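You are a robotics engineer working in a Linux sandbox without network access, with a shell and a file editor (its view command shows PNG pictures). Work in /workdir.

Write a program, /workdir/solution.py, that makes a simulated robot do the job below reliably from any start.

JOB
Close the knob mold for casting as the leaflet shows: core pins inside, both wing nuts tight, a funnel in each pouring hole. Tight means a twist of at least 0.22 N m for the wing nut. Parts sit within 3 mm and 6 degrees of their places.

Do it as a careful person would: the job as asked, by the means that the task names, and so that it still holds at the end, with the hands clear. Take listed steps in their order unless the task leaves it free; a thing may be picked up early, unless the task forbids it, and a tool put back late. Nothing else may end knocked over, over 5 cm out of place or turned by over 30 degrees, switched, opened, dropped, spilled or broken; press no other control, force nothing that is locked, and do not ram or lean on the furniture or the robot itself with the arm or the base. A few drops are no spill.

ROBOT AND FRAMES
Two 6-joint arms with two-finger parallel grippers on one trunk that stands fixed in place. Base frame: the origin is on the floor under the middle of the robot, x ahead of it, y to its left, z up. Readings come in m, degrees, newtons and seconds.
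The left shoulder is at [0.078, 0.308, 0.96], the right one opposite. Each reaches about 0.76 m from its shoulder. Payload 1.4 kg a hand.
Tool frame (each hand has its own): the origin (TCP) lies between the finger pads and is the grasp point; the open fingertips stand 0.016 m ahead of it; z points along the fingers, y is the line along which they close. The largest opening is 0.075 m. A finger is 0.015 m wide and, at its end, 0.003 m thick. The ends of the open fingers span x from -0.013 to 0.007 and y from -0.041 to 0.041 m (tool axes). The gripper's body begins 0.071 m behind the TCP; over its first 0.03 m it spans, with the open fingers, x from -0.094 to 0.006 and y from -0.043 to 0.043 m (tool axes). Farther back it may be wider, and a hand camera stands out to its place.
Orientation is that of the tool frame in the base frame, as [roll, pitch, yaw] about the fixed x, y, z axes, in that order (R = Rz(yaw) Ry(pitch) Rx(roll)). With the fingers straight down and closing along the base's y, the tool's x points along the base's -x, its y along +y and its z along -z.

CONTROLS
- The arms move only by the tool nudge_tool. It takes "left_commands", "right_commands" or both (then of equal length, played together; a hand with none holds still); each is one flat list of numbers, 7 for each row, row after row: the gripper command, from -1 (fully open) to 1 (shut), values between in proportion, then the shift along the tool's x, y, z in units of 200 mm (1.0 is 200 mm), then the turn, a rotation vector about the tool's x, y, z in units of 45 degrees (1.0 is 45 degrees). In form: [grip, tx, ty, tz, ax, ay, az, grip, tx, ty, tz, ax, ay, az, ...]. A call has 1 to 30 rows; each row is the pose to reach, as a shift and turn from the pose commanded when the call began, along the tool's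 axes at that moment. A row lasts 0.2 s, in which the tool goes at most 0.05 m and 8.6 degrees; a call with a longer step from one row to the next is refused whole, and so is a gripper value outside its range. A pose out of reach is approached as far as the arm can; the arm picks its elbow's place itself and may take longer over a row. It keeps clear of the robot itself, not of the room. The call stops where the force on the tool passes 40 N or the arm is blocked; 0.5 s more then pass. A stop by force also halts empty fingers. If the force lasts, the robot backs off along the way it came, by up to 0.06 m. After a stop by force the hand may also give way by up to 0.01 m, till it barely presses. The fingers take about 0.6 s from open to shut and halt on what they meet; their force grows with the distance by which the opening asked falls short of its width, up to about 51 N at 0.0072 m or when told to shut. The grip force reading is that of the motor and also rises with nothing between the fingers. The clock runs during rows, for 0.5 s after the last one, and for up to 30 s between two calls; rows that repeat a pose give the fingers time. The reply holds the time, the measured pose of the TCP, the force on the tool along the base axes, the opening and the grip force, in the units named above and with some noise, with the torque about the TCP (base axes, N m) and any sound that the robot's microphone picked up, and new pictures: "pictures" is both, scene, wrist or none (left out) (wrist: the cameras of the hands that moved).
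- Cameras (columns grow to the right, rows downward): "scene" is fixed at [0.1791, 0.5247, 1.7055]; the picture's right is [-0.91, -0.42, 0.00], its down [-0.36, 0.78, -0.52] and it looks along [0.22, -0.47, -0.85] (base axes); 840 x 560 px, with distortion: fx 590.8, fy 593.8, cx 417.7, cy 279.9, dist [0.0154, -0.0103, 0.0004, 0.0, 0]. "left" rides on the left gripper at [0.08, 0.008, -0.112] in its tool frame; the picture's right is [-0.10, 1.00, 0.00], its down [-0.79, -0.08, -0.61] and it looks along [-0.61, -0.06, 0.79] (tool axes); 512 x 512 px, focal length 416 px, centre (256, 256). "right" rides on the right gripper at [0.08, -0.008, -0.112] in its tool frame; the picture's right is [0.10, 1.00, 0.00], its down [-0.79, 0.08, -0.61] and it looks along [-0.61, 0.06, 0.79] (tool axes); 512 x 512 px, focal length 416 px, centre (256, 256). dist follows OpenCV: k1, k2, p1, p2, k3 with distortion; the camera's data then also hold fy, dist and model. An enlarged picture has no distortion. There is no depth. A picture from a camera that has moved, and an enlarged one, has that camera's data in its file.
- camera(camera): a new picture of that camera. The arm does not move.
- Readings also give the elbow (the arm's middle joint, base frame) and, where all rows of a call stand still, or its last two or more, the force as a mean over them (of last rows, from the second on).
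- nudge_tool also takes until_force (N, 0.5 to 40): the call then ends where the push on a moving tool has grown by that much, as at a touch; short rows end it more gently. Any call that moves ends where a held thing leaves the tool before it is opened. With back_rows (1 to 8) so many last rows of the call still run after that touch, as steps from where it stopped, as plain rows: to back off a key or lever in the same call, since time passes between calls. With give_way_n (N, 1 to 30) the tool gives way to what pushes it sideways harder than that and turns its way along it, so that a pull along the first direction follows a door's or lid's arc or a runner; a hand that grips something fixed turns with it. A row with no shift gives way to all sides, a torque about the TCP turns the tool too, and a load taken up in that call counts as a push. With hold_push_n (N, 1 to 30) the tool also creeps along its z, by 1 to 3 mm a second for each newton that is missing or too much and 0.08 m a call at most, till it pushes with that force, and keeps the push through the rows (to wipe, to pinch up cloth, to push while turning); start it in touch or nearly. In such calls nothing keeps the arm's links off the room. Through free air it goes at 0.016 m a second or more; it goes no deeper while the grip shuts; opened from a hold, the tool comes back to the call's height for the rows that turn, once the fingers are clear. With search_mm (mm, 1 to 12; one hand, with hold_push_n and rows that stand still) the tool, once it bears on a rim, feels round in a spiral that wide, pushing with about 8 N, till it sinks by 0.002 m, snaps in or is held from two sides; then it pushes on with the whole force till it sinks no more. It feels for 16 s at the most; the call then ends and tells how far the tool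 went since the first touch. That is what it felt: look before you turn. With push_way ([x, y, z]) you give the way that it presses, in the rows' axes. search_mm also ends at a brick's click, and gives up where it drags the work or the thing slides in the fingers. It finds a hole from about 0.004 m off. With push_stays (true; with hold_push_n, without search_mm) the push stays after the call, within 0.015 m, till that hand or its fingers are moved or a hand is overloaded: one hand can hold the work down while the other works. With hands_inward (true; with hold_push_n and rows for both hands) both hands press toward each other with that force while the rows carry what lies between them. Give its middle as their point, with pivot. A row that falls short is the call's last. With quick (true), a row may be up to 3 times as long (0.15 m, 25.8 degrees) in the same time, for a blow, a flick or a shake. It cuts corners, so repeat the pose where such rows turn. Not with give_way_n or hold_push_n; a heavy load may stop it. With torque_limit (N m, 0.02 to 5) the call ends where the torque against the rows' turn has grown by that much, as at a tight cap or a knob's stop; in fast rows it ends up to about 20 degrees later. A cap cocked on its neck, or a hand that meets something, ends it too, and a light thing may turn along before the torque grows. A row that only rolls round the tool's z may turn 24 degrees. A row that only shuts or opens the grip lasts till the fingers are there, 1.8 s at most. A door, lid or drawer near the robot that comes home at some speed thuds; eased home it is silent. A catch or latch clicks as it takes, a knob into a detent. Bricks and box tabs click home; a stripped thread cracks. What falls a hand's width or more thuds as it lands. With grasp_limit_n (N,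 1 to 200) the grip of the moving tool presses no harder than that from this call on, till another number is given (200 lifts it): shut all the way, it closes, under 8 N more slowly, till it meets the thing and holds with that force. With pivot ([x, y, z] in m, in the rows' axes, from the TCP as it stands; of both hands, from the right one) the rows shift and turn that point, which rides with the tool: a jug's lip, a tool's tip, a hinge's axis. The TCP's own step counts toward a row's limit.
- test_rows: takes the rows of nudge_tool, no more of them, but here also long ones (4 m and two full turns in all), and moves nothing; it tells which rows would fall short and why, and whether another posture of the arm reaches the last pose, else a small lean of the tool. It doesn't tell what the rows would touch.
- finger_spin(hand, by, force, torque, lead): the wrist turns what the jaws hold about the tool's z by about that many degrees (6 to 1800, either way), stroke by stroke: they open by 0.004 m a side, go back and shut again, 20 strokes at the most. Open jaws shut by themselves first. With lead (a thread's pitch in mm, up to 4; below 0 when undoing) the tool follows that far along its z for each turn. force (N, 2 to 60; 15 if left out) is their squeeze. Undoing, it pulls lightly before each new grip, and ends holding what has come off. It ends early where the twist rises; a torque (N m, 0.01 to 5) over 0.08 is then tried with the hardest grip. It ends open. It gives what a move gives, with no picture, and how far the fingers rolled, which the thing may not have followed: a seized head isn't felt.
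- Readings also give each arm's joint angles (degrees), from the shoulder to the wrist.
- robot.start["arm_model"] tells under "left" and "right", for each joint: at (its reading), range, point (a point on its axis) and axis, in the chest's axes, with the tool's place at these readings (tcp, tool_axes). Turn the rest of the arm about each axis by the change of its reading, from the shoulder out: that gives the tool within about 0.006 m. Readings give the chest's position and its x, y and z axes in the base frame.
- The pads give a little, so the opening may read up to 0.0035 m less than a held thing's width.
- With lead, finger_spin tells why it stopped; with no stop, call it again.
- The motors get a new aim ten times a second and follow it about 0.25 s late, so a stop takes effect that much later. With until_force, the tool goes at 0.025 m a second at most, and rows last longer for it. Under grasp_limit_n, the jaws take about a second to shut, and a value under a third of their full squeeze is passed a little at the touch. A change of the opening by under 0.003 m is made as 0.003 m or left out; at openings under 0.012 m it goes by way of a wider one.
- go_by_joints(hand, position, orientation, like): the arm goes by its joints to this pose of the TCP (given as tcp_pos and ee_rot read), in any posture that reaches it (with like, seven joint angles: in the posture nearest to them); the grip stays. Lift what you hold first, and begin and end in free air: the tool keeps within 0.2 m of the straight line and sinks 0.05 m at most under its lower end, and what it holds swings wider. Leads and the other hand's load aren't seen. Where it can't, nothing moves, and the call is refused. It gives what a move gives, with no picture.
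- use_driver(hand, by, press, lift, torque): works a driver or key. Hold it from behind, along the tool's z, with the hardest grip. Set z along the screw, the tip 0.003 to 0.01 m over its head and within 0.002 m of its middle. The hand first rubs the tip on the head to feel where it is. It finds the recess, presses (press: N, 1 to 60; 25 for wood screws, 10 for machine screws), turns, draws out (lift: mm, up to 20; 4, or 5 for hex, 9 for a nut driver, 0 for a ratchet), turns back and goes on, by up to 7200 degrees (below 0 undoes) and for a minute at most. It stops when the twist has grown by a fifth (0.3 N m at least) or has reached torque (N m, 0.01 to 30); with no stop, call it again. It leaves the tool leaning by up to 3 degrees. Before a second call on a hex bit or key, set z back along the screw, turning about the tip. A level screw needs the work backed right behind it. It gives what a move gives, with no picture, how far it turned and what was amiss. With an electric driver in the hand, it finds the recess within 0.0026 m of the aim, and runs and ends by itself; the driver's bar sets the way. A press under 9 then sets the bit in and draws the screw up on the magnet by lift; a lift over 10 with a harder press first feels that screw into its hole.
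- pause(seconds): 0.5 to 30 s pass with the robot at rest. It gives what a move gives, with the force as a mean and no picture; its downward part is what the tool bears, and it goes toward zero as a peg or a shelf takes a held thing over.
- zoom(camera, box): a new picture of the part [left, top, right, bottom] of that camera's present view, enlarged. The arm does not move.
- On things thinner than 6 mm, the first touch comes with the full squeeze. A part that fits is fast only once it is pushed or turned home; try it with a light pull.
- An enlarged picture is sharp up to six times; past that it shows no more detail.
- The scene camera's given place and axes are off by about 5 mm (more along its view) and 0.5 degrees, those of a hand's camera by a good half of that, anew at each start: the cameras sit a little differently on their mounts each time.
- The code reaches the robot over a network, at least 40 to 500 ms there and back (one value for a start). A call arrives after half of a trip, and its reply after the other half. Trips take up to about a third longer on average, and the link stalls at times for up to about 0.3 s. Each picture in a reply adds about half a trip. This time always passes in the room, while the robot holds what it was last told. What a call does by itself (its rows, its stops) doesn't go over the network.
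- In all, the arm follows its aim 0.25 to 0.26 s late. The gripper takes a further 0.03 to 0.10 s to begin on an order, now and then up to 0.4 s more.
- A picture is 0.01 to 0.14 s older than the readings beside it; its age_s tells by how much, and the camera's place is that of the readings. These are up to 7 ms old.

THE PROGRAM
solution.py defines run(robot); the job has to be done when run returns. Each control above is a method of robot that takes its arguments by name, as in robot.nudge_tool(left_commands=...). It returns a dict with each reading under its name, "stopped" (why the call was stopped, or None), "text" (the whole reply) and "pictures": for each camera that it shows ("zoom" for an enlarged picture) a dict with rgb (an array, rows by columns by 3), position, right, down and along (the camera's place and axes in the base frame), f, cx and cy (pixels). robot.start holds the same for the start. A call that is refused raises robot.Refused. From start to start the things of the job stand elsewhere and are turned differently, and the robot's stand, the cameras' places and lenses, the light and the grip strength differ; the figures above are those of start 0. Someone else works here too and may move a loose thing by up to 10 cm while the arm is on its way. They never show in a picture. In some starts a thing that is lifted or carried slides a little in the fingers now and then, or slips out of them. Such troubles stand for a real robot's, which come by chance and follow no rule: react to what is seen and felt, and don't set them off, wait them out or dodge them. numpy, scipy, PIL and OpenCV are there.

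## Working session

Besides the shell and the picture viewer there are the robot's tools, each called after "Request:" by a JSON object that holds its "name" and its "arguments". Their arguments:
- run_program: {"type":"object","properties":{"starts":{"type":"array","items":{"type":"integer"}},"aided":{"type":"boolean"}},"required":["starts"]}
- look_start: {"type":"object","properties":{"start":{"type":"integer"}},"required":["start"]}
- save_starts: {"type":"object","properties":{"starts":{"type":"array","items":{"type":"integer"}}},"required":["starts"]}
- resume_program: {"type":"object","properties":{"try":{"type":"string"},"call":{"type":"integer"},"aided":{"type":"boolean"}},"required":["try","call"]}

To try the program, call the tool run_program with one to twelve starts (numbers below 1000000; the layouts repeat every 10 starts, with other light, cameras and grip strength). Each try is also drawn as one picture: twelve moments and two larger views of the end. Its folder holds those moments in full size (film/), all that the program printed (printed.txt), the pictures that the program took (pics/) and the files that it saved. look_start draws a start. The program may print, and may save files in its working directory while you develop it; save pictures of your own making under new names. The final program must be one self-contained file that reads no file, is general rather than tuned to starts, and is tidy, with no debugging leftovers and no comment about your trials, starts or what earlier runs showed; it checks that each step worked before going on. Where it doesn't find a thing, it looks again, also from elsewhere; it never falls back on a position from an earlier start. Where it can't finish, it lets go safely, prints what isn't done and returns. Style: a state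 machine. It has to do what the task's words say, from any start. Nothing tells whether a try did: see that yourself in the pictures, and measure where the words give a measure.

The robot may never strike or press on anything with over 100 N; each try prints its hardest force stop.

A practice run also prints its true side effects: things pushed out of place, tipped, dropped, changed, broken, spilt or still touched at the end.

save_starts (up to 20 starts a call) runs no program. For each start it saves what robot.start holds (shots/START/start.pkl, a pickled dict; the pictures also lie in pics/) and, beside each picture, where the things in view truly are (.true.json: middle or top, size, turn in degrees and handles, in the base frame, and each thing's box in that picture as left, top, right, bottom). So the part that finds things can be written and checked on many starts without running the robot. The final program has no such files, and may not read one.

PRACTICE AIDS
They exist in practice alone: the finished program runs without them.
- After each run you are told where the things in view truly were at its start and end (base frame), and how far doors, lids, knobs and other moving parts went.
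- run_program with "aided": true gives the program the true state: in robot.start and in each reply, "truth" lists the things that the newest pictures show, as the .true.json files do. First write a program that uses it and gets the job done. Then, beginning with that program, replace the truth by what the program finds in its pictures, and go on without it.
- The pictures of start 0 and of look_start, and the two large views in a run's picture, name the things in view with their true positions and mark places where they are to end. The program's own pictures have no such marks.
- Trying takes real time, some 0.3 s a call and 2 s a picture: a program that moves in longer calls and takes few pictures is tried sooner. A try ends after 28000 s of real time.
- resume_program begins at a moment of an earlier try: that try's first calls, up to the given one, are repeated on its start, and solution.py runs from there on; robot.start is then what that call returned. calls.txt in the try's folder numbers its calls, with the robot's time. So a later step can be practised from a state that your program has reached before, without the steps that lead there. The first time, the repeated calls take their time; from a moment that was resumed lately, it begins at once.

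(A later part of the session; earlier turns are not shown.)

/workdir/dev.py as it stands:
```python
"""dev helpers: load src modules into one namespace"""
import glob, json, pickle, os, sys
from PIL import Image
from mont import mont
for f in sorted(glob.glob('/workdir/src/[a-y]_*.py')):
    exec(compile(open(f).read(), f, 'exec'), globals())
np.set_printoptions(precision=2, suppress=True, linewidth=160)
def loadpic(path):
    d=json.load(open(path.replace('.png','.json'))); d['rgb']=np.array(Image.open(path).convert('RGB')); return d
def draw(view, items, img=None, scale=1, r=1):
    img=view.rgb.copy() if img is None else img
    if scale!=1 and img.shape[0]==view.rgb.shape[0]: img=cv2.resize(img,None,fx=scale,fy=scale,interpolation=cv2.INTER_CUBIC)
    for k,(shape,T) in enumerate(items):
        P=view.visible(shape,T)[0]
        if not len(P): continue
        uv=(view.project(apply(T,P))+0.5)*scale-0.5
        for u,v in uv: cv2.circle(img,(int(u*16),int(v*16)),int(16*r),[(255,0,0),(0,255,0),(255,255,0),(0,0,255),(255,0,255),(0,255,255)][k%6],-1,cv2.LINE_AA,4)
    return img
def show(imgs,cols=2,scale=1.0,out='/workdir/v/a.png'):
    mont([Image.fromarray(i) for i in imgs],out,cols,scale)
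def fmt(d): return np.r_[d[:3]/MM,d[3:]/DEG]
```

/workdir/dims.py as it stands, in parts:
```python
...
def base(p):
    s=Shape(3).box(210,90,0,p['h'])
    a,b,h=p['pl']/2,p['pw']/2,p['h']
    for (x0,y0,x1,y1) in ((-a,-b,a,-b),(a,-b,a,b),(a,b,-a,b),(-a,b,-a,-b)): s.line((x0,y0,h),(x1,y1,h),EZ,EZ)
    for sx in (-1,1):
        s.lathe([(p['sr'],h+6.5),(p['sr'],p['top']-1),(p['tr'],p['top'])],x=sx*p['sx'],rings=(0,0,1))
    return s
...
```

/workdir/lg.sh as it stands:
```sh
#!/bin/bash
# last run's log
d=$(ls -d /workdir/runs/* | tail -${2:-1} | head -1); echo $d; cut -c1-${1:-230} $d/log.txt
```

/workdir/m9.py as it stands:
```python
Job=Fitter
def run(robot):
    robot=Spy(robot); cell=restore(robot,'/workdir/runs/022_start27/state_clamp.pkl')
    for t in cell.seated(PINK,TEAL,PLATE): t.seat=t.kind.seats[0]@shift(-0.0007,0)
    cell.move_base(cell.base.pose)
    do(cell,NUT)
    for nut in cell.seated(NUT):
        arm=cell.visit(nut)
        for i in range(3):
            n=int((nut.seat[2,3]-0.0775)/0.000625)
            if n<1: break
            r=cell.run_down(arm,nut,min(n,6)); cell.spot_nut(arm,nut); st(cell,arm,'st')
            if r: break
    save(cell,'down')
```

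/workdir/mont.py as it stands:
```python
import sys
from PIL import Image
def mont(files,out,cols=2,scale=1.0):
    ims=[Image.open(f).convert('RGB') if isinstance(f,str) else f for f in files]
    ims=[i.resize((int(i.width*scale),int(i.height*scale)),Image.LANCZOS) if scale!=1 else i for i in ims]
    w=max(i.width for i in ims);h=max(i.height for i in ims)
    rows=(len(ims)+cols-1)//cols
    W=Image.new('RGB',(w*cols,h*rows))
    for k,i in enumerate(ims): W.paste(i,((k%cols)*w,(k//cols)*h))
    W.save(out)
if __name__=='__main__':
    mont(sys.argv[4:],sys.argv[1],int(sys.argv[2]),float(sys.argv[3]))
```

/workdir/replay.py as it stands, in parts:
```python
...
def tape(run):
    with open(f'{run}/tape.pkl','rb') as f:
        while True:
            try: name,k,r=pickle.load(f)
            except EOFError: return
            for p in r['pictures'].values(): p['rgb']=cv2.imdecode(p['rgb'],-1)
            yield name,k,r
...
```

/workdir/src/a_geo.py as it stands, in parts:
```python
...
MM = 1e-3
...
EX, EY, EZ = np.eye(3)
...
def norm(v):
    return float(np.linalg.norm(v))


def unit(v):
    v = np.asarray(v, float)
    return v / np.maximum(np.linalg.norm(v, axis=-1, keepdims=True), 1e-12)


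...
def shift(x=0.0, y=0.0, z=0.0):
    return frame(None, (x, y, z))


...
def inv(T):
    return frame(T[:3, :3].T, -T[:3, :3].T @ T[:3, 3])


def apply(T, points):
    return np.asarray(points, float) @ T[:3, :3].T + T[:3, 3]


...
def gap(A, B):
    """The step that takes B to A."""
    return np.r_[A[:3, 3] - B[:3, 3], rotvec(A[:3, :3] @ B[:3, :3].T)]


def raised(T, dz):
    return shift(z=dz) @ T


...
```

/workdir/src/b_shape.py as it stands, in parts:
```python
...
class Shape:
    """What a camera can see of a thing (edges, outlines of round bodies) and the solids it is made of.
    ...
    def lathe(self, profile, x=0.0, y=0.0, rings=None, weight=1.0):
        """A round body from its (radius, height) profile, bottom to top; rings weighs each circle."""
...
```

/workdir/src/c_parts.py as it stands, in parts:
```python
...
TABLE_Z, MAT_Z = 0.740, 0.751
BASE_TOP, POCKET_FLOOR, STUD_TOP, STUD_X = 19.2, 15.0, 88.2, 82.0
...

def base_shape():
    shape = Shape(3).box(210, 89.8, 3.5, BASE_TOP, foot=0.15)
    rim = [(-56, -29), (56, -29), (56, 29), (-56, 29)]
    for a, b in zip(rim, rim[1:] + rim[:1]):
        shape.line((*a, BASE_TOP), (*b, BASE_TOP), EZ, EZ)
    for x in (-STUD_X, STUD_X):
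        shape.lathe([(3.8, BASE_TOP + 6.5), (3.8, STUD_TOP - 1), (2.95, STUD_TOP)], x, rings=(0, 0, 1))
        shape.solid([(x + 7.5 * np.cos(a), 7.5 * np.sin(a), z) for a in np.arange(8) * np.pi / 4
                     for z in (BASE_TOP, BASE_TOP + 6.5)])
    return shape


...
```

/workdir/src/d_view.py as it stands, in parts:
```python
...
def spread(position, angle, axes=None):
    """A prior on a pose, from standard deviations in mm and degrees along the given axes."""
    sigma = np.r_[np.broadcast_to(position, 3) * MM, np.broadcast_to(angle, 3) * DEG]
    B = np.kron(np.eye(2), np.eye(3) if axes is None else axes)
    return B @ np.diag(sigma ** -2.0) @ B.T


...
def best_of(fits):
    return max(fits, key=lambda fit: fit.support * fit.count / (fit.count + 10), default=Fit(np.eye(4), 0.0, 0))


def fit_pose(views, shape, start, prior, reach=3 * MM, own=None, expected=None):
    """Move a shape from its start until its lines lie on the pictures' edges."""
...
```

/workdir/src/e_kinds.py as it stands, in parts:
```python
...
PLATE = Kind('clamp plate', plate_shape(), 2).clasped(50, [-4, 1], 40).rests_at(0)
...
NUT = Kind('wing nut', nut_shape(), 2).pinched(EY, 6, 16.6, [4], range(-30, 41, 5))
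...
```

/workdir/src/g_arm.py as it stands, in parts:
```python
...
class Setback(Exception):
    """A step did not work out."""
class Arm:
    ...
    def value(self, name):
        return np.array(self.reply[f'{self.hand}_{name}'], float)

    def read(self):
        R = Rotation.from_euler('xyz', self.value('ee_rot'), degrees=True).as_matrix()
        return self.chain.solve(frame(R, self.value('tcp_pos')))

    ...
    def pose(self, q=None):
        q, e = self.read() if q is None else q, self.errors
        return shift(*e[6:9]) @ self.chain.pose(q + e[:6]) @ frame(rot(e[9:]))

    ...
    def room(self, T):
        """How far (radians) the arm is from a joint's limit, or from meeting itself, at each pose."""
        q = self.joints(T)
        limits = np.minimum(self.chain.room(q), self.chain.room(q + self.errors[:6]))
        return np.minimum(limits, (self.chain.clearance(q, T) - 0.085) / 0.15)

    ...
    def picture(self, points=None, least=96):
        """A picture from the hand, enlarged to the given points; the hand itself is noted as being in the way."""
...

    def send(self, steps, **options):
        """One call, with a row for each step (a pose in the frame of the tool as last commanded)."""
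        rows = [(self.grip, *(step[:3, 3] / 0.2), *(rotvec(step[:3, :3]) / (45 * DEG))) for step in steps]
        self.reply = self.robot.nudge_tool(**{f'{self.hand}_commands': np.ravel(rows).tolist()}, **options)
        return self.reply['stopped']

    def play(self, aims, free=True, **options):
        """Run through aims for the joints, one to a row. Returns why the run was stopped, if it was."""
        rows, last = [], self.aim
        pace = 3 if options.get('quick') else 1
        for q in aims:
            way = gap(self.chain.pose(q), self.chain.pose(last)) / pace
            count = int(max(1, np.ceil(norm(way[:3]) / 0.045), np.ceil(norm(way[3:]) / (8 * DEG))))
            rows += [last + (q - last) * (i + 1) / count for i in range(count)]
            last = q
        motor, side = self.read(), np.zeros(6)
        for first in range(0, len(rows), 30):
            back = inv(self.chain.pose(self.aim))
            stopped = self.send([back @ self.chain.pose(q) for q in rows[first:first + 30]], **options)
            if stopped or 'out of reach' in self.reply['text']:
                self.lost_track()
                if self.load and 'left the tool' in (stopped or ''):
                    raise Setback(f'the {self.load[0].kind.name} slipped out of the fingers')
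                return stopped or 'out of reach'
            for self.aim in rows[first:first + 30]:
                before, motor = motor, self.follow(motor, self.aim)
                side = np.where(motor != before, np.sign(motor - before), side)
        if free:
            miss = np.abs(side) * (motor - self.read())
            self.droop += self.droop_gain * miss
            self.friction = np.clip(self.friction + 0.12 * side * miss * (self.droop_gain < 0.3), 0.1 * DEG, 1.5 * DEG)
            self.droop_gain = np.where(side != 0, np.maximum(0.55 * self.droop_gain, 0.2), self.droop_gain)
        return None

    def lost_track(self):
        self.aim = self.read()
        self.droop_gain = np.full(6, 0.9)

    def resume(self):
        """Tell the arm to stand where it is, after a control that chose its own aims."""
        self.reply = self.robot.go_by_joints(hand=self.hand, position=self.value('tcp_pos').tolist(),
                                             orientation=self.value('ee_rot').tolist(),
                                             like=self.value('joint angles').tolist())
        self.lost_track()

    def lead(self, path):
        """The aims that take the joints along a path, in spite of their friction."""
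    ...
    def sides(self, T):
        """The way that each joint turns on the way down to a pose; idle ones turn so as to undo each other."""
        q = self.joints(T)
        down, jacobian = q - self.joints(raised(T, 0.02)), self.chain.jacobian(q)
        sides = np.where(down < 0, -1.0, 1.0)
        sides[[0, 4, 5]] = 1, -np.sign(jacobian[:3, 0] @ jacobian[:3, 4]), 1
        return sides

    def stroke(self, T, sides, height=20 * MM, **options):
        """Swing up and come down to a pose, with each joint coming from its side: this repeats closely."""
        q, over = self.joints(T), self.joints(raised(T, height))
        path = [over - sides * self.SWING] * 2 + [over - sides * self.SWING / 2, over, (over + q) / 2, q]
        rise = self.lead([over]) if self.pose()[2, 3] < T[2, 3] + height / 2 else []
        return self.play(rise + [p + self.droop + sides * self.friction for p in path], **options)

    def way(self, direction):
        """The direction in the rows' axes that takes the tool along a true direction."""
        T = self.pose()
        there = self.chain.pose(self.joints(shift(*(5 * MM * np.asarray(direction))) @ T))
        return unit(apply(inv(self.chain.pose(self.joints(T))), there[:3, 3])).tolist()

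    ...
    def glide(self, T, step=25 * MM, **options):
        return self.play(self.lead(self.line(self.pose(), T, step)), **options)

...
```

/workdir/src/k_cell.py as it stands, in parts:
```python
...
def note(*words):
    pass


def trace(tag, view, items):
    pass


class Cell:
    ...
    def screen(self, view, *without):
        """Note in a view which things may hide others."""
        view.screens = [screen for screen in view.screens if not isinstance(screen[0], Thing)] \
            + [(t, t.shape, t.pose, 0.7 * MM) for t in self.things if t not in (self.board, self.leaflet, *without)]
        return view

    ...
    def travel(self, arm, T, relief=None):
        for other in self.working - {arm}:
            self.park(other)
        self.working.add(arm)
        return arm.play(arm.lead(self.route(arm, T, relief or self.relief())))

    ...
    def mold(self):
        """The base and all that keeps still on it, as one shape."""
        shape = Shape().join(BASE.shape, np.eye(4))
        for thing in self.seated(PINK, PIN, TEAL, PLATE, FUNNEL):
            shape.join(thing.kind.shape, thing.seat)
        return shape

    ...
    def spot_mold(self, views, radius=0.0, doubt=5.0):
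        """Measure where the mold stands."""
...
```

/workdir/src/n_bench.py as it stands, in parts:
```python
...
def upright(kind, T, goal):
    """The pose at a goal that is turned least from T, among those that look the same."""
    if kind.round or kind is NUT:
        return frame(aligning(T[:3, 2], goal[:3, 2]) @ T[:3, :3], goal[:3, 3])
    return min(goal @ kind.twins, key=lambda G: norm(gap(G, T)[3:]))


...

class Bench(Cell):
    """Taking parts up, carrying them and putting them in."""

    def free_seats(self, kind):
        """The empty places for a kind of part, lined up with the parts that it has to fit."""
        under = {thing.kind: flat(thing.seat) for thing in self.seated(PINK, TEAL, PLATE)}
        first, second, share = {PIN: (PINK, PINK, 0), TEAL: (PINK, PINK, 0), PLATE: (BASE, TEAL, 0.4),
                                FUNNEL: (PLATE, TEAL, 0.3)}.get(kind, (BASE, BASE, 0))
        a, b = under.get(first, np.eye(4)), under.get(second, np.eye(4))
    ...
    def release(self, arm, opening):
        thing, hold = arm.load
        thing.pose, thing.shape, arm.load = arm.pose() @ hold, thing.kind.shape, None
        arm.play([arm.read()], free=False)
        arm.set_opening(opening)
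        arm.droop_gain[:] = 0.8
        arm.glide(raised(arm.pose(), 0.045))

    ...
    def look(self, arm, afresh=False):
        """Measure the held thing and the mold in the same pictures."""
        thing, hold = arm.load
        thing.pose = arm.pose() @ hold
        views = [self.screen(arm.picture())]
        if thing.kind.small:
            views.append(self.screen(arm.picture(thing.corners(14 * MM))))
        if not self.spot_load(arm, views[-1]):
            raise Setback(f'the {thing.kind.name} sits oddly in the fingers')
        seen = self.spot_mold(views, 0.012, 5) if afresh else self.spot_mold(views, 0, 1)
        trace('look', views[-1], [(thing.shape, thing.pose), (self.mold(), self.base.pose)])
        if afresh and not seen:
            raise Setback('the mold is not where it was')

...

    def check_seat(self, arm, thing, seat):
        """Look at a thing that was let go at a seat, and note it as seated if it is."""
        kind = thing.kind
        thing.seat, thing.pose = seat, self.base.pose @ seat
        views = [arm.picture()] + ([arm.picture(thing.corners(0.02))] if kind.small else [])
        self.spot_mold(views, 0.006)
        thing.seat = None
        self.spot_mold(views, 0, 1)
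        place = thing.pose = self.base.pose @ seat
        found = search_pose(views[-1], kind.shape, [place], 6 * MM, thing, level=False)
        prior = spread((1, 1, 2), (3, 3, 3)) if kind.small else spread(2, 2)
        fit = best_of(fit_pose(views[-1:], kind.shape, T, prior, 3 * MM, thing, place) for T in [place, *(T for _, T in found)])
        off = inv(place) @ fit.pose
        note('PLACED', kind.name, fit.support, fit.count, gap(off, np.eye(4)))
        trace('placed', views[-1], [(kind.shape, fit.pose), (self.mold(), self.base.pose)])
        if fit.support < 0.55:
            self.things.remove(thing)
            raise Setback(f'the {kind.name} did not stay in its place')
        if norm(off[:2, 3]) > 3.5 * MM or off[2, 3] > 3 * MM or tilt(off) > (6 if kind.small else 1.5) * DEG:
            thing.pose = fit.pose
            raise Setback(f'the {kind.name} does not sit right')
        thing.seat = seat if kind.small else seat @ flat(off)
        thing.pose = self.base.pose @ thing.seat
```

Request:
{"name": "resume_program", "arguments": {"try": "022_start27", "call": 164, "aided": true}}

```text
start 27: the program crashed; ended at 620 s after 169 calls; force stops 0; side effects: km nut1 is still touched; picture: runs/028_start27/film.png
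truly, at the start (base frame, m): pink mold half middle [0.245, 0.315, 0.765], turned 51.0 degrees; teal mold half middle [0.507, 0.372, 0.765], turned -13.0 degrees; clamp plate middle [0.485, -0.105, 0.766], turned -90.0 degrees; core pin middle [0.417, 0.311, 0.766], turned -25.0 degrees; small funnel middle [0.387, -0.221, 0.773], turned -106.0 degrees; core pin middle [0.242, 0.13, 0.766], turned -57.0 degrees; small funnel middle [0.216, 0.028, 0.762], turned 160.0 degrees; wing nut middle [0.304, -0.131, 0.759], turned -162.0 degrees; wing nut middle [0.271, 0.084, 0.759], turned -11.0 degrees; clamp base middle [0.375, 0.085, 0.795], turned -90.0 degrees; mold project board middle [0.385, 0.085, 0.755], turned -90.0 degrees; mold leaflet middle [0.691, -0.016, 0.873], turned -82.0 degrees; green t-shirt middle [0.565, -0.424, 0.775], its own corners (two of the hem, then the upper outer ends) [[0.522, -0.424, 0.745], [0.565, -0.44, 0.745], [0.614, -0.504, 0.745], [0.554, -0.318, 0.747]], the middle of its top edge [0.616, -0.399, 0.745], 20% lying open
truly, at the end (base frame, m): pink mold half middle [0.374, 0.102, 0.78], turned -92.0 degrees; teal mold half middle [0.374, 0.101, 0.804], turned -91.0 degrees; clamp plate middle [0.374, 0.102, 0.823], turned -91.0 degrees; small funnel middle [0.387, -0.221, 0.773], turned -106.0 degrees; small funnel middle [0.216, 0.028, 0.762], turned 160.0 degrees; wing nut middle [0.372, 0.02, 0.847], turned -151.0 degrees; wing nut middle [0.377, 0.181, 0.871], turned 0.0 degrees; clamp base middle [0.374, 0.102, 0.795], turned -92.0 degrees; mold project board middle [0.385, 0.085, 0.755], turned -90.0 degrees; green t-shirt middle [0.565, -0.424, 0.775], its own corners (two of the hem, then the upper outer ends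) [[0.522, -0.424, 0.745], [0.565, -0.44, 0.745], [0.614, -0.504, 0.745], [0.554, -0.318, 0.747]], the middle of its top edge [0.616, -0.399, 0.745], 20% lying open; shirt basket middle [0.57, -0.42, 0.765], turned -90.0 degrees; mold leaflet middle [0.691, -0.016, 0.873], turned -82.0 degrees
Traceback (most recent call last):
  File "solution.py", line 1788, in run
    do(cell,NUT)
    ~~^^^^^^^^^^
  File "solution.py", line 1775, in do
    seat=cell.insert(leg); cell.check_seat(leg.arm,t,seat); note(truth_of(k.name.split()[-1])); save(cell,'%s%d'%(k.name.split()[-1],len(cell.seated(k))))
  File "solution.py", line 1564, in insert
    raise Setback(f'the {kind.name} does not go in')
<run_path>.Setback: the wing nut does not go in
```

```bash
cd /workdir && ./lg.sh 180 | grep -v 'stroke [0-9].*None'
```

```text
/workdir/runs/028_start27
[164 0s] plan wing nut left 8.85 False w 0.044 lean put 40 part tilt 20
[167 333s] spot wing nut 0.679 263 [2.9 -5.6 1.7 -5.9 15.4 0.7]
[167 333s] approach [2.8 -5.6 1.6 -0.7 -0.2 0.8] lean 30.7
[171 339s] closed 0.0415 54.1 [1.9 -0.6 2.4 -0.4 -0.3 0.2]
[173 341s] load 0.823 239 1.57 [1.1 -0.3 -4.2 1. 0.8 0.5]
[173 341s] plan wing nut left 8.11 False w 0.044 lean put 40 part tilt 20
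[177 356s] relay [0.6 1.1 -2.5 0.1 -0.4 -0.1] [-1.2, 0.1, -0.5]
[181 359s] spot wing nut 0.824 208 [1.3 -0.1 1.6 5.1 0.3 -179.9]
[181 359s] plan wing nut left 0.00881 True w 0.0166 lean put 0.292 part tilt 0.292
[183 366s] spot wing nut 0.793 215 [-0.4 -1.6 -1.5 -0.4 2.5 -0.3]
[183 366s] approach [0.1 -1.5 -1.5 -0.4 2.5 -0.3] lean 0.813
[186 371s] closed 0.0156 53.4 [0.3 1.2 -0.8 0.2 -0.2 -0. ]
[188 372s] load 0.837 155 1.35 [2.8 0. -1.1 0.5 3. -0.2]
[188 372s] plan wing nut left 0.707 True w 0.0166 lean put 3.03 part tilt 0.292
[193 385s] mold 0.74 423 [-0.1 -1.9 -3.2 -0.9 -0.2 -0.2]
[196 388s] mold 0.735 378 [-0.2 0.2 0.3 -0. 0. 0.1]
[196 388s] hover [1.3 0.5 7.5 0.1 -0.1 -0.3]
[199 392s] hover [-0.1 0.2 7.5 0.1 -0.2 0.1]
[200 395s] down [1.2 -0.2 6.7 -0.1 -0.7 -0.1] [0.6, -1.6, 9.0]
[203 399s] wiggled [1.4 0.1 7.5 -0.4 -1. 0.3] [1.7, -0.9, 5.2]
[206 402s] hover [-0.9 -0.7 6.4 0.2 0.1 -0.2]
[209 406s] hover [-0.6 -0. 5.7 -0. -0.2 0.1]
[210 409s] down [1. 0.4 -0.1 0. -0.1 -0.2] [1.5, -1.8, 4.3]
[211 410s] seat [1.2 0.9 -0.9 -0.1 0.1 -0.1] [-1.2, 0.7, 4.6]
[216 414s] PLACED wing nut 0.835 215 [-1.6 1.1 2.6 0.1 -2. -0.3]
[216 414s] [[374.0, 3.0, 847.0, -150.0, 0], [274.0, 84.0, 759.0, -11.0, 90]]
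[216 414s] SAVED nut1
[216 414s] plan wing nut right 9.51 False w 0.044 lean put 40 part tilt 20
[220 433s] spot wing nut 0.81 262 [2. 1.7 1.1 2.8 16.9 0.2]
[220 433s] approach [2. 1.7 1.2 -0.5 0.1 0.2] lean 29.5
[224 439s] closed 0.0418 54.5 [0.1 1.3 0.5 0.4 0. 0.2]
[226 440s] load 0.831 234 1.4 [0.1 0.8 -2.2 0.2 0.2 -3.1]
[226 440s] plan wing nut right 14.3 False w 0.044 lean put 40.6 part tilt 20
[229 454s] relay [0. 0.8 -0.4 -0.2 -0.1 0.3] [-1.5, 1.6, 2.6]
[233 457s] spot wing nut 0.873 212 [-1.3 -0.7 1.9 -5.5 -0.4 -179.1]
[233 457s] plan wing nut right 6.08 False w 0.044 lean put 0 part tilt 0
[235 464s] spot wing nut 0.724 262 [2.3 -1.4 -2. 1. -4.5 -0.6]
[235 464s] approach [1.4 -1.6 -1.9 1. -4.5 -0.6] lean 1.22
[238 470s] closed 0.0425 54.3 [0.6 0.2 -0.4 0.2 -0. -0.2]
[240 471s] plan wing nut right 6.07 False w 0.044 lean put 0.929 part tilt 0
[243 485s] relay [-0.8 -0.1 1.6 -0.1 0.2 0.2] [0.0, -1.6, 7.9]
[247 488s] spot wing nut 0.8 262 [1.9 -1.4 -0.6 1.6 3.1 179.6]
[247 488s] plan wing nut left 0.00501 True w 0.0166 lean put 1.07 part tilt 1.07
[251 504s] spot wing nut 0.746 217 [2.8 -3.4 2.1 -2.6 -5. -179.4]
[251 504s] approach [2.7 -3.5 2.1 0.8 -0.4 0.5] lean 1.35
[255 510s] closed 0.0156 54.1 [0.9 2. -0.4 0.3 -0.1 0.1]
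[257 511s] load 0.864 154 0.652 [2.2 -0.1 -2.3 0.2 0.3 0.6]
[257 511s] plan wing nut left 0.701 True w 0.0166 lean put 0.943 part tilt 1.07
[261 520s] mold 0.779 739 [-2.9 1.3 -2.8 0.4 0.7 -0.3]
[264 524s] mold 0.735 647 [-0.3 0.2 -0.3 0.1 0.1 0.1]
[264 524s] hover [-1.1 0.6 7. -0. 0. -0.2]
[267 527s] mold 0.742 624 [0.4 0.2 -0. -0. 0.1 0.2]
[267 527s] hover [0.5 -0.2 7.7 0.1 0. 0.1]
[268 531s] down [-0.8 -0.8 2.3 0. 0.2 0.1] [1.3, 0.2, 4.7]
[271 534s] mold 0.729 607 [0.6 0.2 0.5 0. -0.1 -0. ]
[271 534s] wiggled [-0.9 0.3 2.4 -0. -0.1 0.2] [0.5, -0.7, 2.1]
[274 538s] mold 0.236 659 [0.9 -0.3 0.2 -0. -0. 1.3]
[274 538s] hover [1.2 -1.6 7.7 -0. 0.1 0. ]
[277 541s] mold 0.382 627 [0.3 -0.5 0.4 0. 0.1 -0.4]
[277 541s] hover [-0.7 -0.7 7.3 -0.1 0. 0.1]
[280 545s] mold 0.347 645 [0.6 0.1 0.1 0. 0.1 -0.3]
[280 545s] hover [0.2 0.7 7.7 -0.2 -0.1 0.1]
[281 548s] down [0.6 0.6 6.8 -0. -0.2 -0.1] [1.4, -0.3, 9.9]
[284 552s] mold 0.606 602 [-1.8 0.5 0.2 0. 0. -0.4]
[284 552s] wiggled [2. 0.9 7.5 -0.1 -0.9 0. ] [3.0, -1.2, 5.4]
[288 556s] mold 0.812 753 [-0.5 7.5 0.3 -0.1 -0.1 -0.1]
[291 560s] hover [-0.1 0.2 7.4 -0.1 -0.3 0.1]
[292 564s] down [1.8 -0.4 6.7 -0.2 -0. -0.2] [1.9, 1.2, 8.8]
[295 567s] wiggled [1.8 -0.1 7.4 -0.1 -0.3 0.1] [1.7, -2.1, 5.6]
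[298 571s] hover [0.4 0.8 6.3 -0.2 0.2 0. ]
[301 574s] hover [-1.1 -0.6 7.4 0.4 -0.1 -0.1]
[304 578s] hover [2.2 -0.9 7.3 0.1 0. 0.1]
[307 581s] hover [0.1 -0.4 6.9 -0. 0.2 0. ]
[308 584s] down [-1.5 0.5 3. 0. 0.2 -0.3] [1.3, 0.7, 7.1]
[311 588s] wiggled [-1.6 0.9 3.4 0.1 -0.1 0.1] [3.5, -1.1, 3.5]
[315 593s] mold 0.837 750 [-0.3 6.2 -0.1 0.2 -0. -0.7]
[318 597s] hover [-0.3 0.2 6.8 -0.2 0.2 -0.3]
[319 600s] down [1. 0.6 5.8 -0. -0.3 0.1] [2.0, 0.0, 9.3]
[322 604s] wiggled [0.9 0.7 7.1 -0.2 -0.5 0.3] [3.6, -1.3, 5.5]
[325 607s] hover [1.4 1.5 7.2 0. -0.2 0.2]
[328 611s] hover [0.3 0.2 7. -0. 0.1 -0.3]
[329 614s] down [-0.8 -1.5 6.3 -0.2 -0.3 0.1] [1.0, 0.3, 9.5]
[332 618s] wiggled [-0.9 -1.3 7. -0.1 -0.8 0.3] [3.3, -0.2, 5.3]
[333 620s] SETBACK the wing nut does not go in
```

```bash
cd /workdir && python3 - <<'E'
from dev import *
import replay
pics={i:list(r['pictures'].values())[0]['rgb'] for i,(n,k,r) in enumerate(replay.tape('runs/028_start27')) if n in('zoom','camera')}
f=sorted(glob.glob('runs/028_start27/t0267*'))[0]
a=np.array(Image.open(f)); b=pics[267-164]
show([cv2.resize(x,None,fx=1.5,fy=1.5,interpolation=cv2.INTER_CUBIC) for x in (a,b)],2,1)
E
```

```text
(no output)
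```

View /workdir/v/a.png

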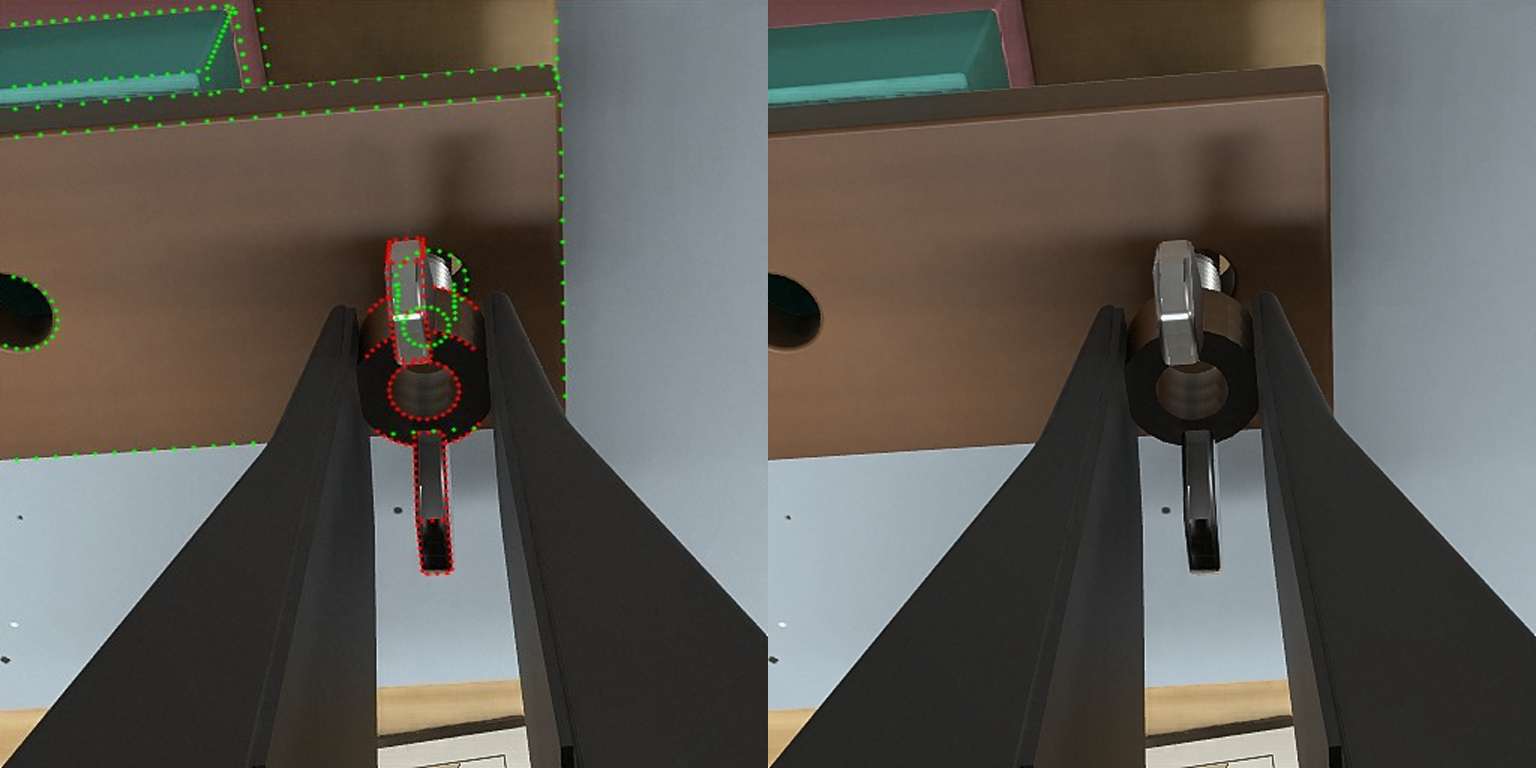

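```bash
cd /workdir && grep -n 'search_mm' m*.py | cut -c1-220
python3 - <<'E'
p='src/g_arm.py'; s=open(p).read()
s=s.replace('''            if stopped or 'out of reach' in self.reply['text']:
                self.lost_track()
                if self.load and 'left the tool' in (stopped or ''):
                    raise Setback(f'the {self.load[0].kind.name} slipped out of the fingers')
                return''','''            if stopped or 'out of reach' in self.reply['text']:
                self.lost_track()
                return''')
s=s.replace('''**options)
        return self.reply['stopped']
''','''**options)
        if self.load and 'left the tool' in (self.reply['stopped'] or ''):
            self.lost_track()
            raise Setback(f'the {self.load[0].kind.name} slipped out of the fingers')
        return self.reply['stopped']
''')
s=s.replace('''    def resume(self):
        """Tell the arm to stand where it is, after a control that chose its own aims."""
''','''    def feel(self):
        """Bear down and feel round for a hole; then tell the arm to stand where that has left it."""
        self.send([np.eye(4)], hold_push_n=9, search_mm=3, push_way=self.way(-EZ))
''')
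s=s.replace('''        rise = self.lead([over]) if self.pose()[2, 3] < T[2, 3] + height / 2 else []
''','''        rise = self.lead([over, over]) if self.pose()[2, 3] < T[2, 3] + height / 2 else []
''')
open(p,'w').write(s)

p='src/c_parts.py'; s=open(p).read()
s=s.replace('''def base_shape():''','''def stud_shape():
    return Shape(0.7).lathe([(3.8, STUD_TOP - 11), (3.8, STUD_TOP - 1), (2.95, STUD_TOP)], rings=(0, 0.5, 1))


def base_shape():''')
open(p,'w').write(s)

p='src/n_bench.py'; s=open(p).read()
a=s.index("        seen = self.spot_mold(views, 0.012, 5) if afresh"); b=s.index("    def check_seat(")
s=s[:a]+'''        seen = not afresh and self.spot_mold(views, 0, 1) or self.spot_mold(views, 0.015)
        trace('look', views[-1], [(thing.shape, thing.pose), (self.mold(), self.base.pose)])
        if not seen and (afresh or thing.kind.small):
            raise Setback('the mold is not where it was')
        return views[-1]

    def insert(self, leg):
        """Bring the held thing over its seat, lower it into its guide and press it home. Returns that seat."""
        job = Insertion(self, leg)
        for attempt in range(4):
            job.survey()
            if job.kind is NUT:
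                job.gauge()
            job.hover()
            if job.enter():
                job.press()
                self.release(leg.arm, leg.grasp.opening)
                return inv(self.base.pose) @ job.place(0)
            leg.arm.glide(raised(leg.arm.pose(), 0.02), 8 * MM)
        raise Setback(f'the {job.kind.name} does not go in')

'''+s[b:]
s=s.replace('''class Bench(Cell):''','''class Insertion:
    """The steps by which a held part is put into its seat."""

    STUD = stud_shape()

    def __init__(self, bench, leg):
        self.bench, self.arm, self.turned = bench, leg.arm, leg.end
        self.kind = leg.arm.load[0].kind
        self.seat = min(bench.free_seats(self.kind), key=lambda S: norm(gap(bench.base.pose @ S, leg.end)[:2]))
        self.entry = self.kind.entry
        self.sides = self.arm.sides(self.tool(self.entry))

    def place(self, height):
        return upright(self.kind, self.turned, self.bench.base.pose @ self.seat) @ shift(z=height)

    def tool(self, height):
        return self.place(height) @ inv(self.arm.load[1])

    def miss(self):
        return gap(self.arm.pose() @ self.arm.load[1], self.place(0))

    def survey(self):
        """See the seat past the held part, from near by."""
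        bench, arm, T = self.bench, self.arm, self.tool(self.entry)
        if self.kind.small:
            there = raised(T, 32 * MM)
        else:
            rise = MAT_Z + 0.125 - self.place(self.entry)[2, 3]
            there = max((shift(*(T[:3, 1] * side + rise * EZ)) @ T for side in (-0.05, 0.05)), key=arm.room)
        bench.travel(arm, raised(there, 0.012))
        arm.stroke(there, self.sides, 12 * MM)
        bench.look(arm, True)
        if self.kind is NUT:
            self.spot_stud()
        if min(arm.room(self.tool(0)), arm.room(self.tool(self.entry + 20 * MM))) < 0:
            raise Setback(f'the {self.kind.name} has turned in the fingers')
        if not self.kind.small:
            bench.travel(arm, self.tool(self.entry + 25 * MM))
        arm.droop_gain[:] = 0.8

    def spot_stud(self):
        """The plate has play on the studs, so the stud itself is measured."""
        bench = self.bench
        foot = bench.base.pose @ shift(*self.seat[:2, 3])
        view = bench.screen(self.arm.picture(apply(foot, [(x, x, 0.083 + z) for x in (-0.02, 0.02) for z in (-0.02, 0.02)])), bench.base)
        fit = best_of(fit_pose([view], self.STUD, foot @ shift(x, y), spread((1, 1, 0.01), 0.01), MM, None, foot)
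                      for x, y in product((-0.7 * MM, 0, 0.7 * MM), repeat=2))
        note('stud', fit.support, fit.count, gap(fit.pose, foot))
        trace('stud', view, [(self.STUD, fit.pose), (bench.mold(), bench.base.pose)])
        if fit.support > 0.5 and norm(gap(fit.pose, foot)[:2]) < 2 * MM:
            self.seat = shift(*(inv(bench.base.pose) @ fit.pose)[:2, 3], self.seat[2, 3])

    def gauge(self):
        """Touch the rim on purpose: that tells how far from the camera the part is held."""
        arm = self.arm
        arm.stroke(self.tool(self.entry - 5 * MM) @ shift(y=5 * MM), self.sides, 25 * MM, free=False)
        view = self.bench.look(arm)
        note('gauge', self.miss(), arm.value('ft_force').tolist())
        thing, hold = arm.load
        ray = unit(thing.pose[:3, 3] - view.pose[:3, 3])
        deeper = np.clip(self.miss()[2] - self.entry, -4 * MM, 4 * MM) / -ray[2]
        arm.load = thing, inv(arm.pose()) @ shift(*(deeper * ray)) @ arm.pose() @ hold

    def hover(self):
        """Come down to just over the entry, till that repeats well."""
        for count in range(4):
            self.arm.stroke(self.tool(self.entry + 3 * MM), self.sides)
            self.bench.look(self.arm)
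            note('hover', self.miss())
            if norm(self.miss()[:2]) < (0.9 if count else 0.5) * MM:
                break

    def enter(self):
        """Lower the part into its guide, feeling for that if need be. Tells whether it is in."""
        arm = self.arm
        aim, inside = self.entry - np.array((9, 4.2) if self.entry > 8 * MM else (6, 2.2)) * MM
        arm.stroke(self.tool(aim), self.sides, self.entry + 20 * MM - aim, free=False)
        note('down', self.miss(), arm.value('ft_force').tolist())
        if self.miss()[2] > inside - 1.2 * MM:
            self.bench.look(arm)
            note('seen', self.miss())
        if self.miss()[2] > inside:
            arm.feel()
            self.bench.look(arm)
            note('felt', self.miss(), arm.value('ft_force').tolist())
        return self.miss()[2] <= inside

    def press(self):
        """Push the part home; the plate is let go just short, with the fingertips clear of the half beneath it."""
        end = 3 * MM if self.kind is PLATE else -7 * MM
        self.arm.glide(shift(*self.miss()[:2]) @ self.tool(end), 5 * MM, free=False)
        note('seat', self.miss(), self.arm.value('ft_force').tolist())


class Bench(Cell):''')
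open(p,'w').write(s)

p='src/p_nuts.py'; s=open(p).read()
open(p,'w').write(s)
E
./mk.sh m9lib.py m9.py
```

```text
(no output)
```

Request:
{"name": "resume_program", "arguments": {"try": "022_start27", "call": 164, "aided": true}}

```text
start 27: the program ran to its end; ended at 719 s after 177 calls; force stops 0; side effects: none; picture: runs/029_start27/film.png
truly, at the start (base frame, m): pink mold half middle [0.245, 0.315, 0.765], turned 51.0 degrees; teal mold half middle [0.507, 0.372, 0.765], turned -13.0 degrees; clamp plate middle [0.485, -0.105, 0.766], turned -90.0 degrees; core pin middle [0.417, 0.311, 0.766], turned -25.0 degrees; small funnel middle [0.387, -0.221, 0.773], turned -106.0 degrees; core pin middle [0.242, 0.13, 0.766], turned -57.0 degrees; small funnel middle [0.216, 0.028, 0.762], turned 160.0 degrees; wing nut middle [0.304, -0.131, 0.759], turned -162.0 degrees; wing nut middle [0.271, 0.084, 0.759], turned -11.0 degrees; clamp base middle [0.375, 0.085, 0.795], turned -90.0 degrees; mold project board middle [0.385, 0.085, 0.755], turned -90.0 degrees; mold leaflet middle [0.691, -0.016, 0.873], turned -82.0 degrees; green t-shirt middle [0.565, -0.424, 0.775], its own corners (two of the hem, then the upper outer ends) [[0.522, -0.424, 0.745], [0.565, -0.44, 0.745], [0.614, -0.504, 0.745], [0.554, -0.318, 0.747]], the middle of its top edge [0.616, -0.399, 0.745], 20% lying open
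truly, at the end (base frame, m): pink mold half middle [0.376, 0.086, 0.78], turned -91.0 degrees; teal mold half middle [0.376, 0.086, 0.804], turned -90.0 degrees; clamp plate middle [0.375, 0.086, 0.823], turned -91.0 degrees; small funnel middle [0.387, -0.221, 0.773], turned -106.0 degrees; core pin middle [0.375, 0.062, 0.789], turned -93.0 degrees; small funnel middle [0.216, 0.028, 0.762], turned 160.0 degrees; wing nut middle [0.376, 0.167, 0.841], turned 96.0 degrees; wing nut middle [0.374, 0.003, 0.841], turned -105.0 degrees; clamp base middle [0.375, 0.085, 0.795], turned -91.0 degrees; mold project board middle [0.385, 0.085, 0.755], turned -90.0 degrees; mold leaflet middle [0.691, -0.016, 0.873], turned -82.0 degrees; green t-shirt middle [0.565, -0.424, 0.775], its own corners (two of the hem, then the upper outer ends) [[0.522, -0.424, 0.745], [0.565, -0.44, 0.745], [0.614, -0.504, 0.745], [0.554, -0.318, 0.747]], the middle of its top edge [0.616, -0.399, 0.745], 20% lying open; shirt basket middle [0.57, -0.42, 0.765], turned -90.0 degrees
```

```bash
cd /workdir && ./lg.sh 180 | grep -v 'stroke [0-9].*None\|spot\|approach\|closed\|relay'
```

```text
/workdir/runs/029_start27
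[164 0s] plan wing nut left 8.85 False w 0.044 lean put 40 part tilt 20
[173 342s] plan wing nut left 8.16 False w 0.044 lean put 40.7 part tilt 20
[181 361s] plan wing nut left 0.00641 True w 0.0166 lean put 0.292 part tilt 0.292
[189 375s] load 0.826 157 1.68 [2.8 -0.1 -0.7 1.2 1.9 -0. ]
[189 375s] plan wing nut left 0.00308 True w 0.0166 lean put 1.94 part tilt 0.292
[193 382s] mold 0.851 349 [-3.1 0.7 -3.9 -0.6 0.3 -0.5]
[194 382s] stud 0.761 82 [1. -0.3 0. 0. 0. -0. ]
[197 387s] gauge [-4.3 2. 7.7 -0.2 0.3 -0.1] [1.7, 0.6, 9.4]
[200 391s] hover [-1.5 0.5 6.8 -0. 0.3 -0.2]
[203 395s] hover [-0.2 1.3 5.5 -0.1 0.1 -0. ]
[206 398s] hover [0. -0.2 7.5 0. 0.2 0.1]
[207 402s] down [-0.7 -0.3 0. 0. -0.3 0.1] [2.3, 0.6, 2.7]
[208 403s] seat [-0.6 -0.2 -0.5 -0.2 -0.2 0.1] [0.6, 0.9, 5.3]
[213 406s] PLACED wing nut 0.811 216 [-1.2 0.3 2.1 -0.9 -0.3 0.9]
[213 406s] [[376.0, 167.0, 847.0, 75.0, 0], [274.0, 83.0, 759.0, -11.0, 90]]
[213 406s] SAVED nut1
[213 406s] plan wing nut right 9.51 False w 0.044 lean put 40 part tilt 20
[221 429s] load 0.816 235 1.13 [1.5 0.5 -3.6 -0.8 0.9 -1.2]
[221 429s] plan wing nut right 8.21 False w 0.044 lean put 40.1 part tilt 20
[228 446s] plan wing nut right 0.712 True w 0.0166 lean put 0.56 part tilt 0.56
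[235 458s] load 0.796 155 1.19 [0.7 -0. 1.5 0. 1.5 -0.1]
[235 458s] plan wing nut right 0.00114 True w 0.0166 lean put 1.18 part tilt 0.56
[240 467s] stud 0.727 78 [0.8 -0.6 0. 0. 0. -0. ]
[243 472s] gauge [-4.1 -1.6 6.4 -0. -0.1 0. ] [1.3, 0.8, 5.5]
[246 477s] mold 0.738 695 [0.1 -0.4 0.3 -0.1 -0.1 -0.1]
[246 477s] hover [-0.7 -1. 5.4 -0.2 0.2 0.1]
[249 481s] hover [0.2 -0.1 7.5 -0.2 0.1 -0.2]
[250 485s] down [-0.4 -0.5 0.4 -0.1 -0.1 0. ] [1.7, 0.4, 3.8]
[251 486s] seat [1.4 -2.1 -0.4 0.1 -0.1 -0.3] [2.2, 2.8, 7.2]
[256 489s] mold 0.817 978 [1.2 -1.9 1.3 0.1 0.4 -0.1]
[256 489s] PLACED wing nut 0.792 216 [-1. 0.2 2. -0. -2.2 0.2]
[256 489s] [[376.0, 167.0, 847.0, 75.0, 0], [374.0, 3.0, 847.0, 103.0, 0]]
[256 489s] SAVED nut2
[260 501s] mold 0.84 906 [0.5 2. -4.3 0.5 -0.2 -0.4]
[260 501s] nut 0.622 [-81.7, 1.0, 82.8] 74.1
[281 561s] mold 0.862 761 [0.9 0.5 3.8 -0.6 -0.2 0.6]
[281 561s] nut 0.643 [-81.7, 1.0, 80.2] -88.1
[282 561s] st [(823, -91.0, 0), (843, 92.0, 0), (847, 103.0, 0), (795, -91.0, 0)]
[298 607s] nut 0.594 [-81.7, 1.0, 77.3] -84.8
[299 607s] st [(823, -91.0, 0), (841, 96.0, 0), (847, 103.0, 0), (795, -91.0, 0)]
[302 614s] mold 0.84 349 [1.6 -3.6 -2.9 -0.4 0.1 -0.6]
[302 614s] nut 0.679 [82.6, 0.8, 83.1] 103
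[323 671s] mold 0.805 360 [0.7 2.2 3. 0.1 -0.8 0.4]
[323 671s] nut 0.755 [82.6, 0.8, 80.4] 73.1
[324 671s] st [(823, -91.0, 0), (841, 96.0, 0), (844, -106.0, 0), (795, -91.0, 0)]
[340 717s] nut 0.76 [82.6, 0.8, 78.0] -105
[341 717s] st [(823, -91.0, 0), (841, 96.0, 0), (841, -105.0, 0), (795, -91.0, 0)]
[341 717s] SAVED down
```

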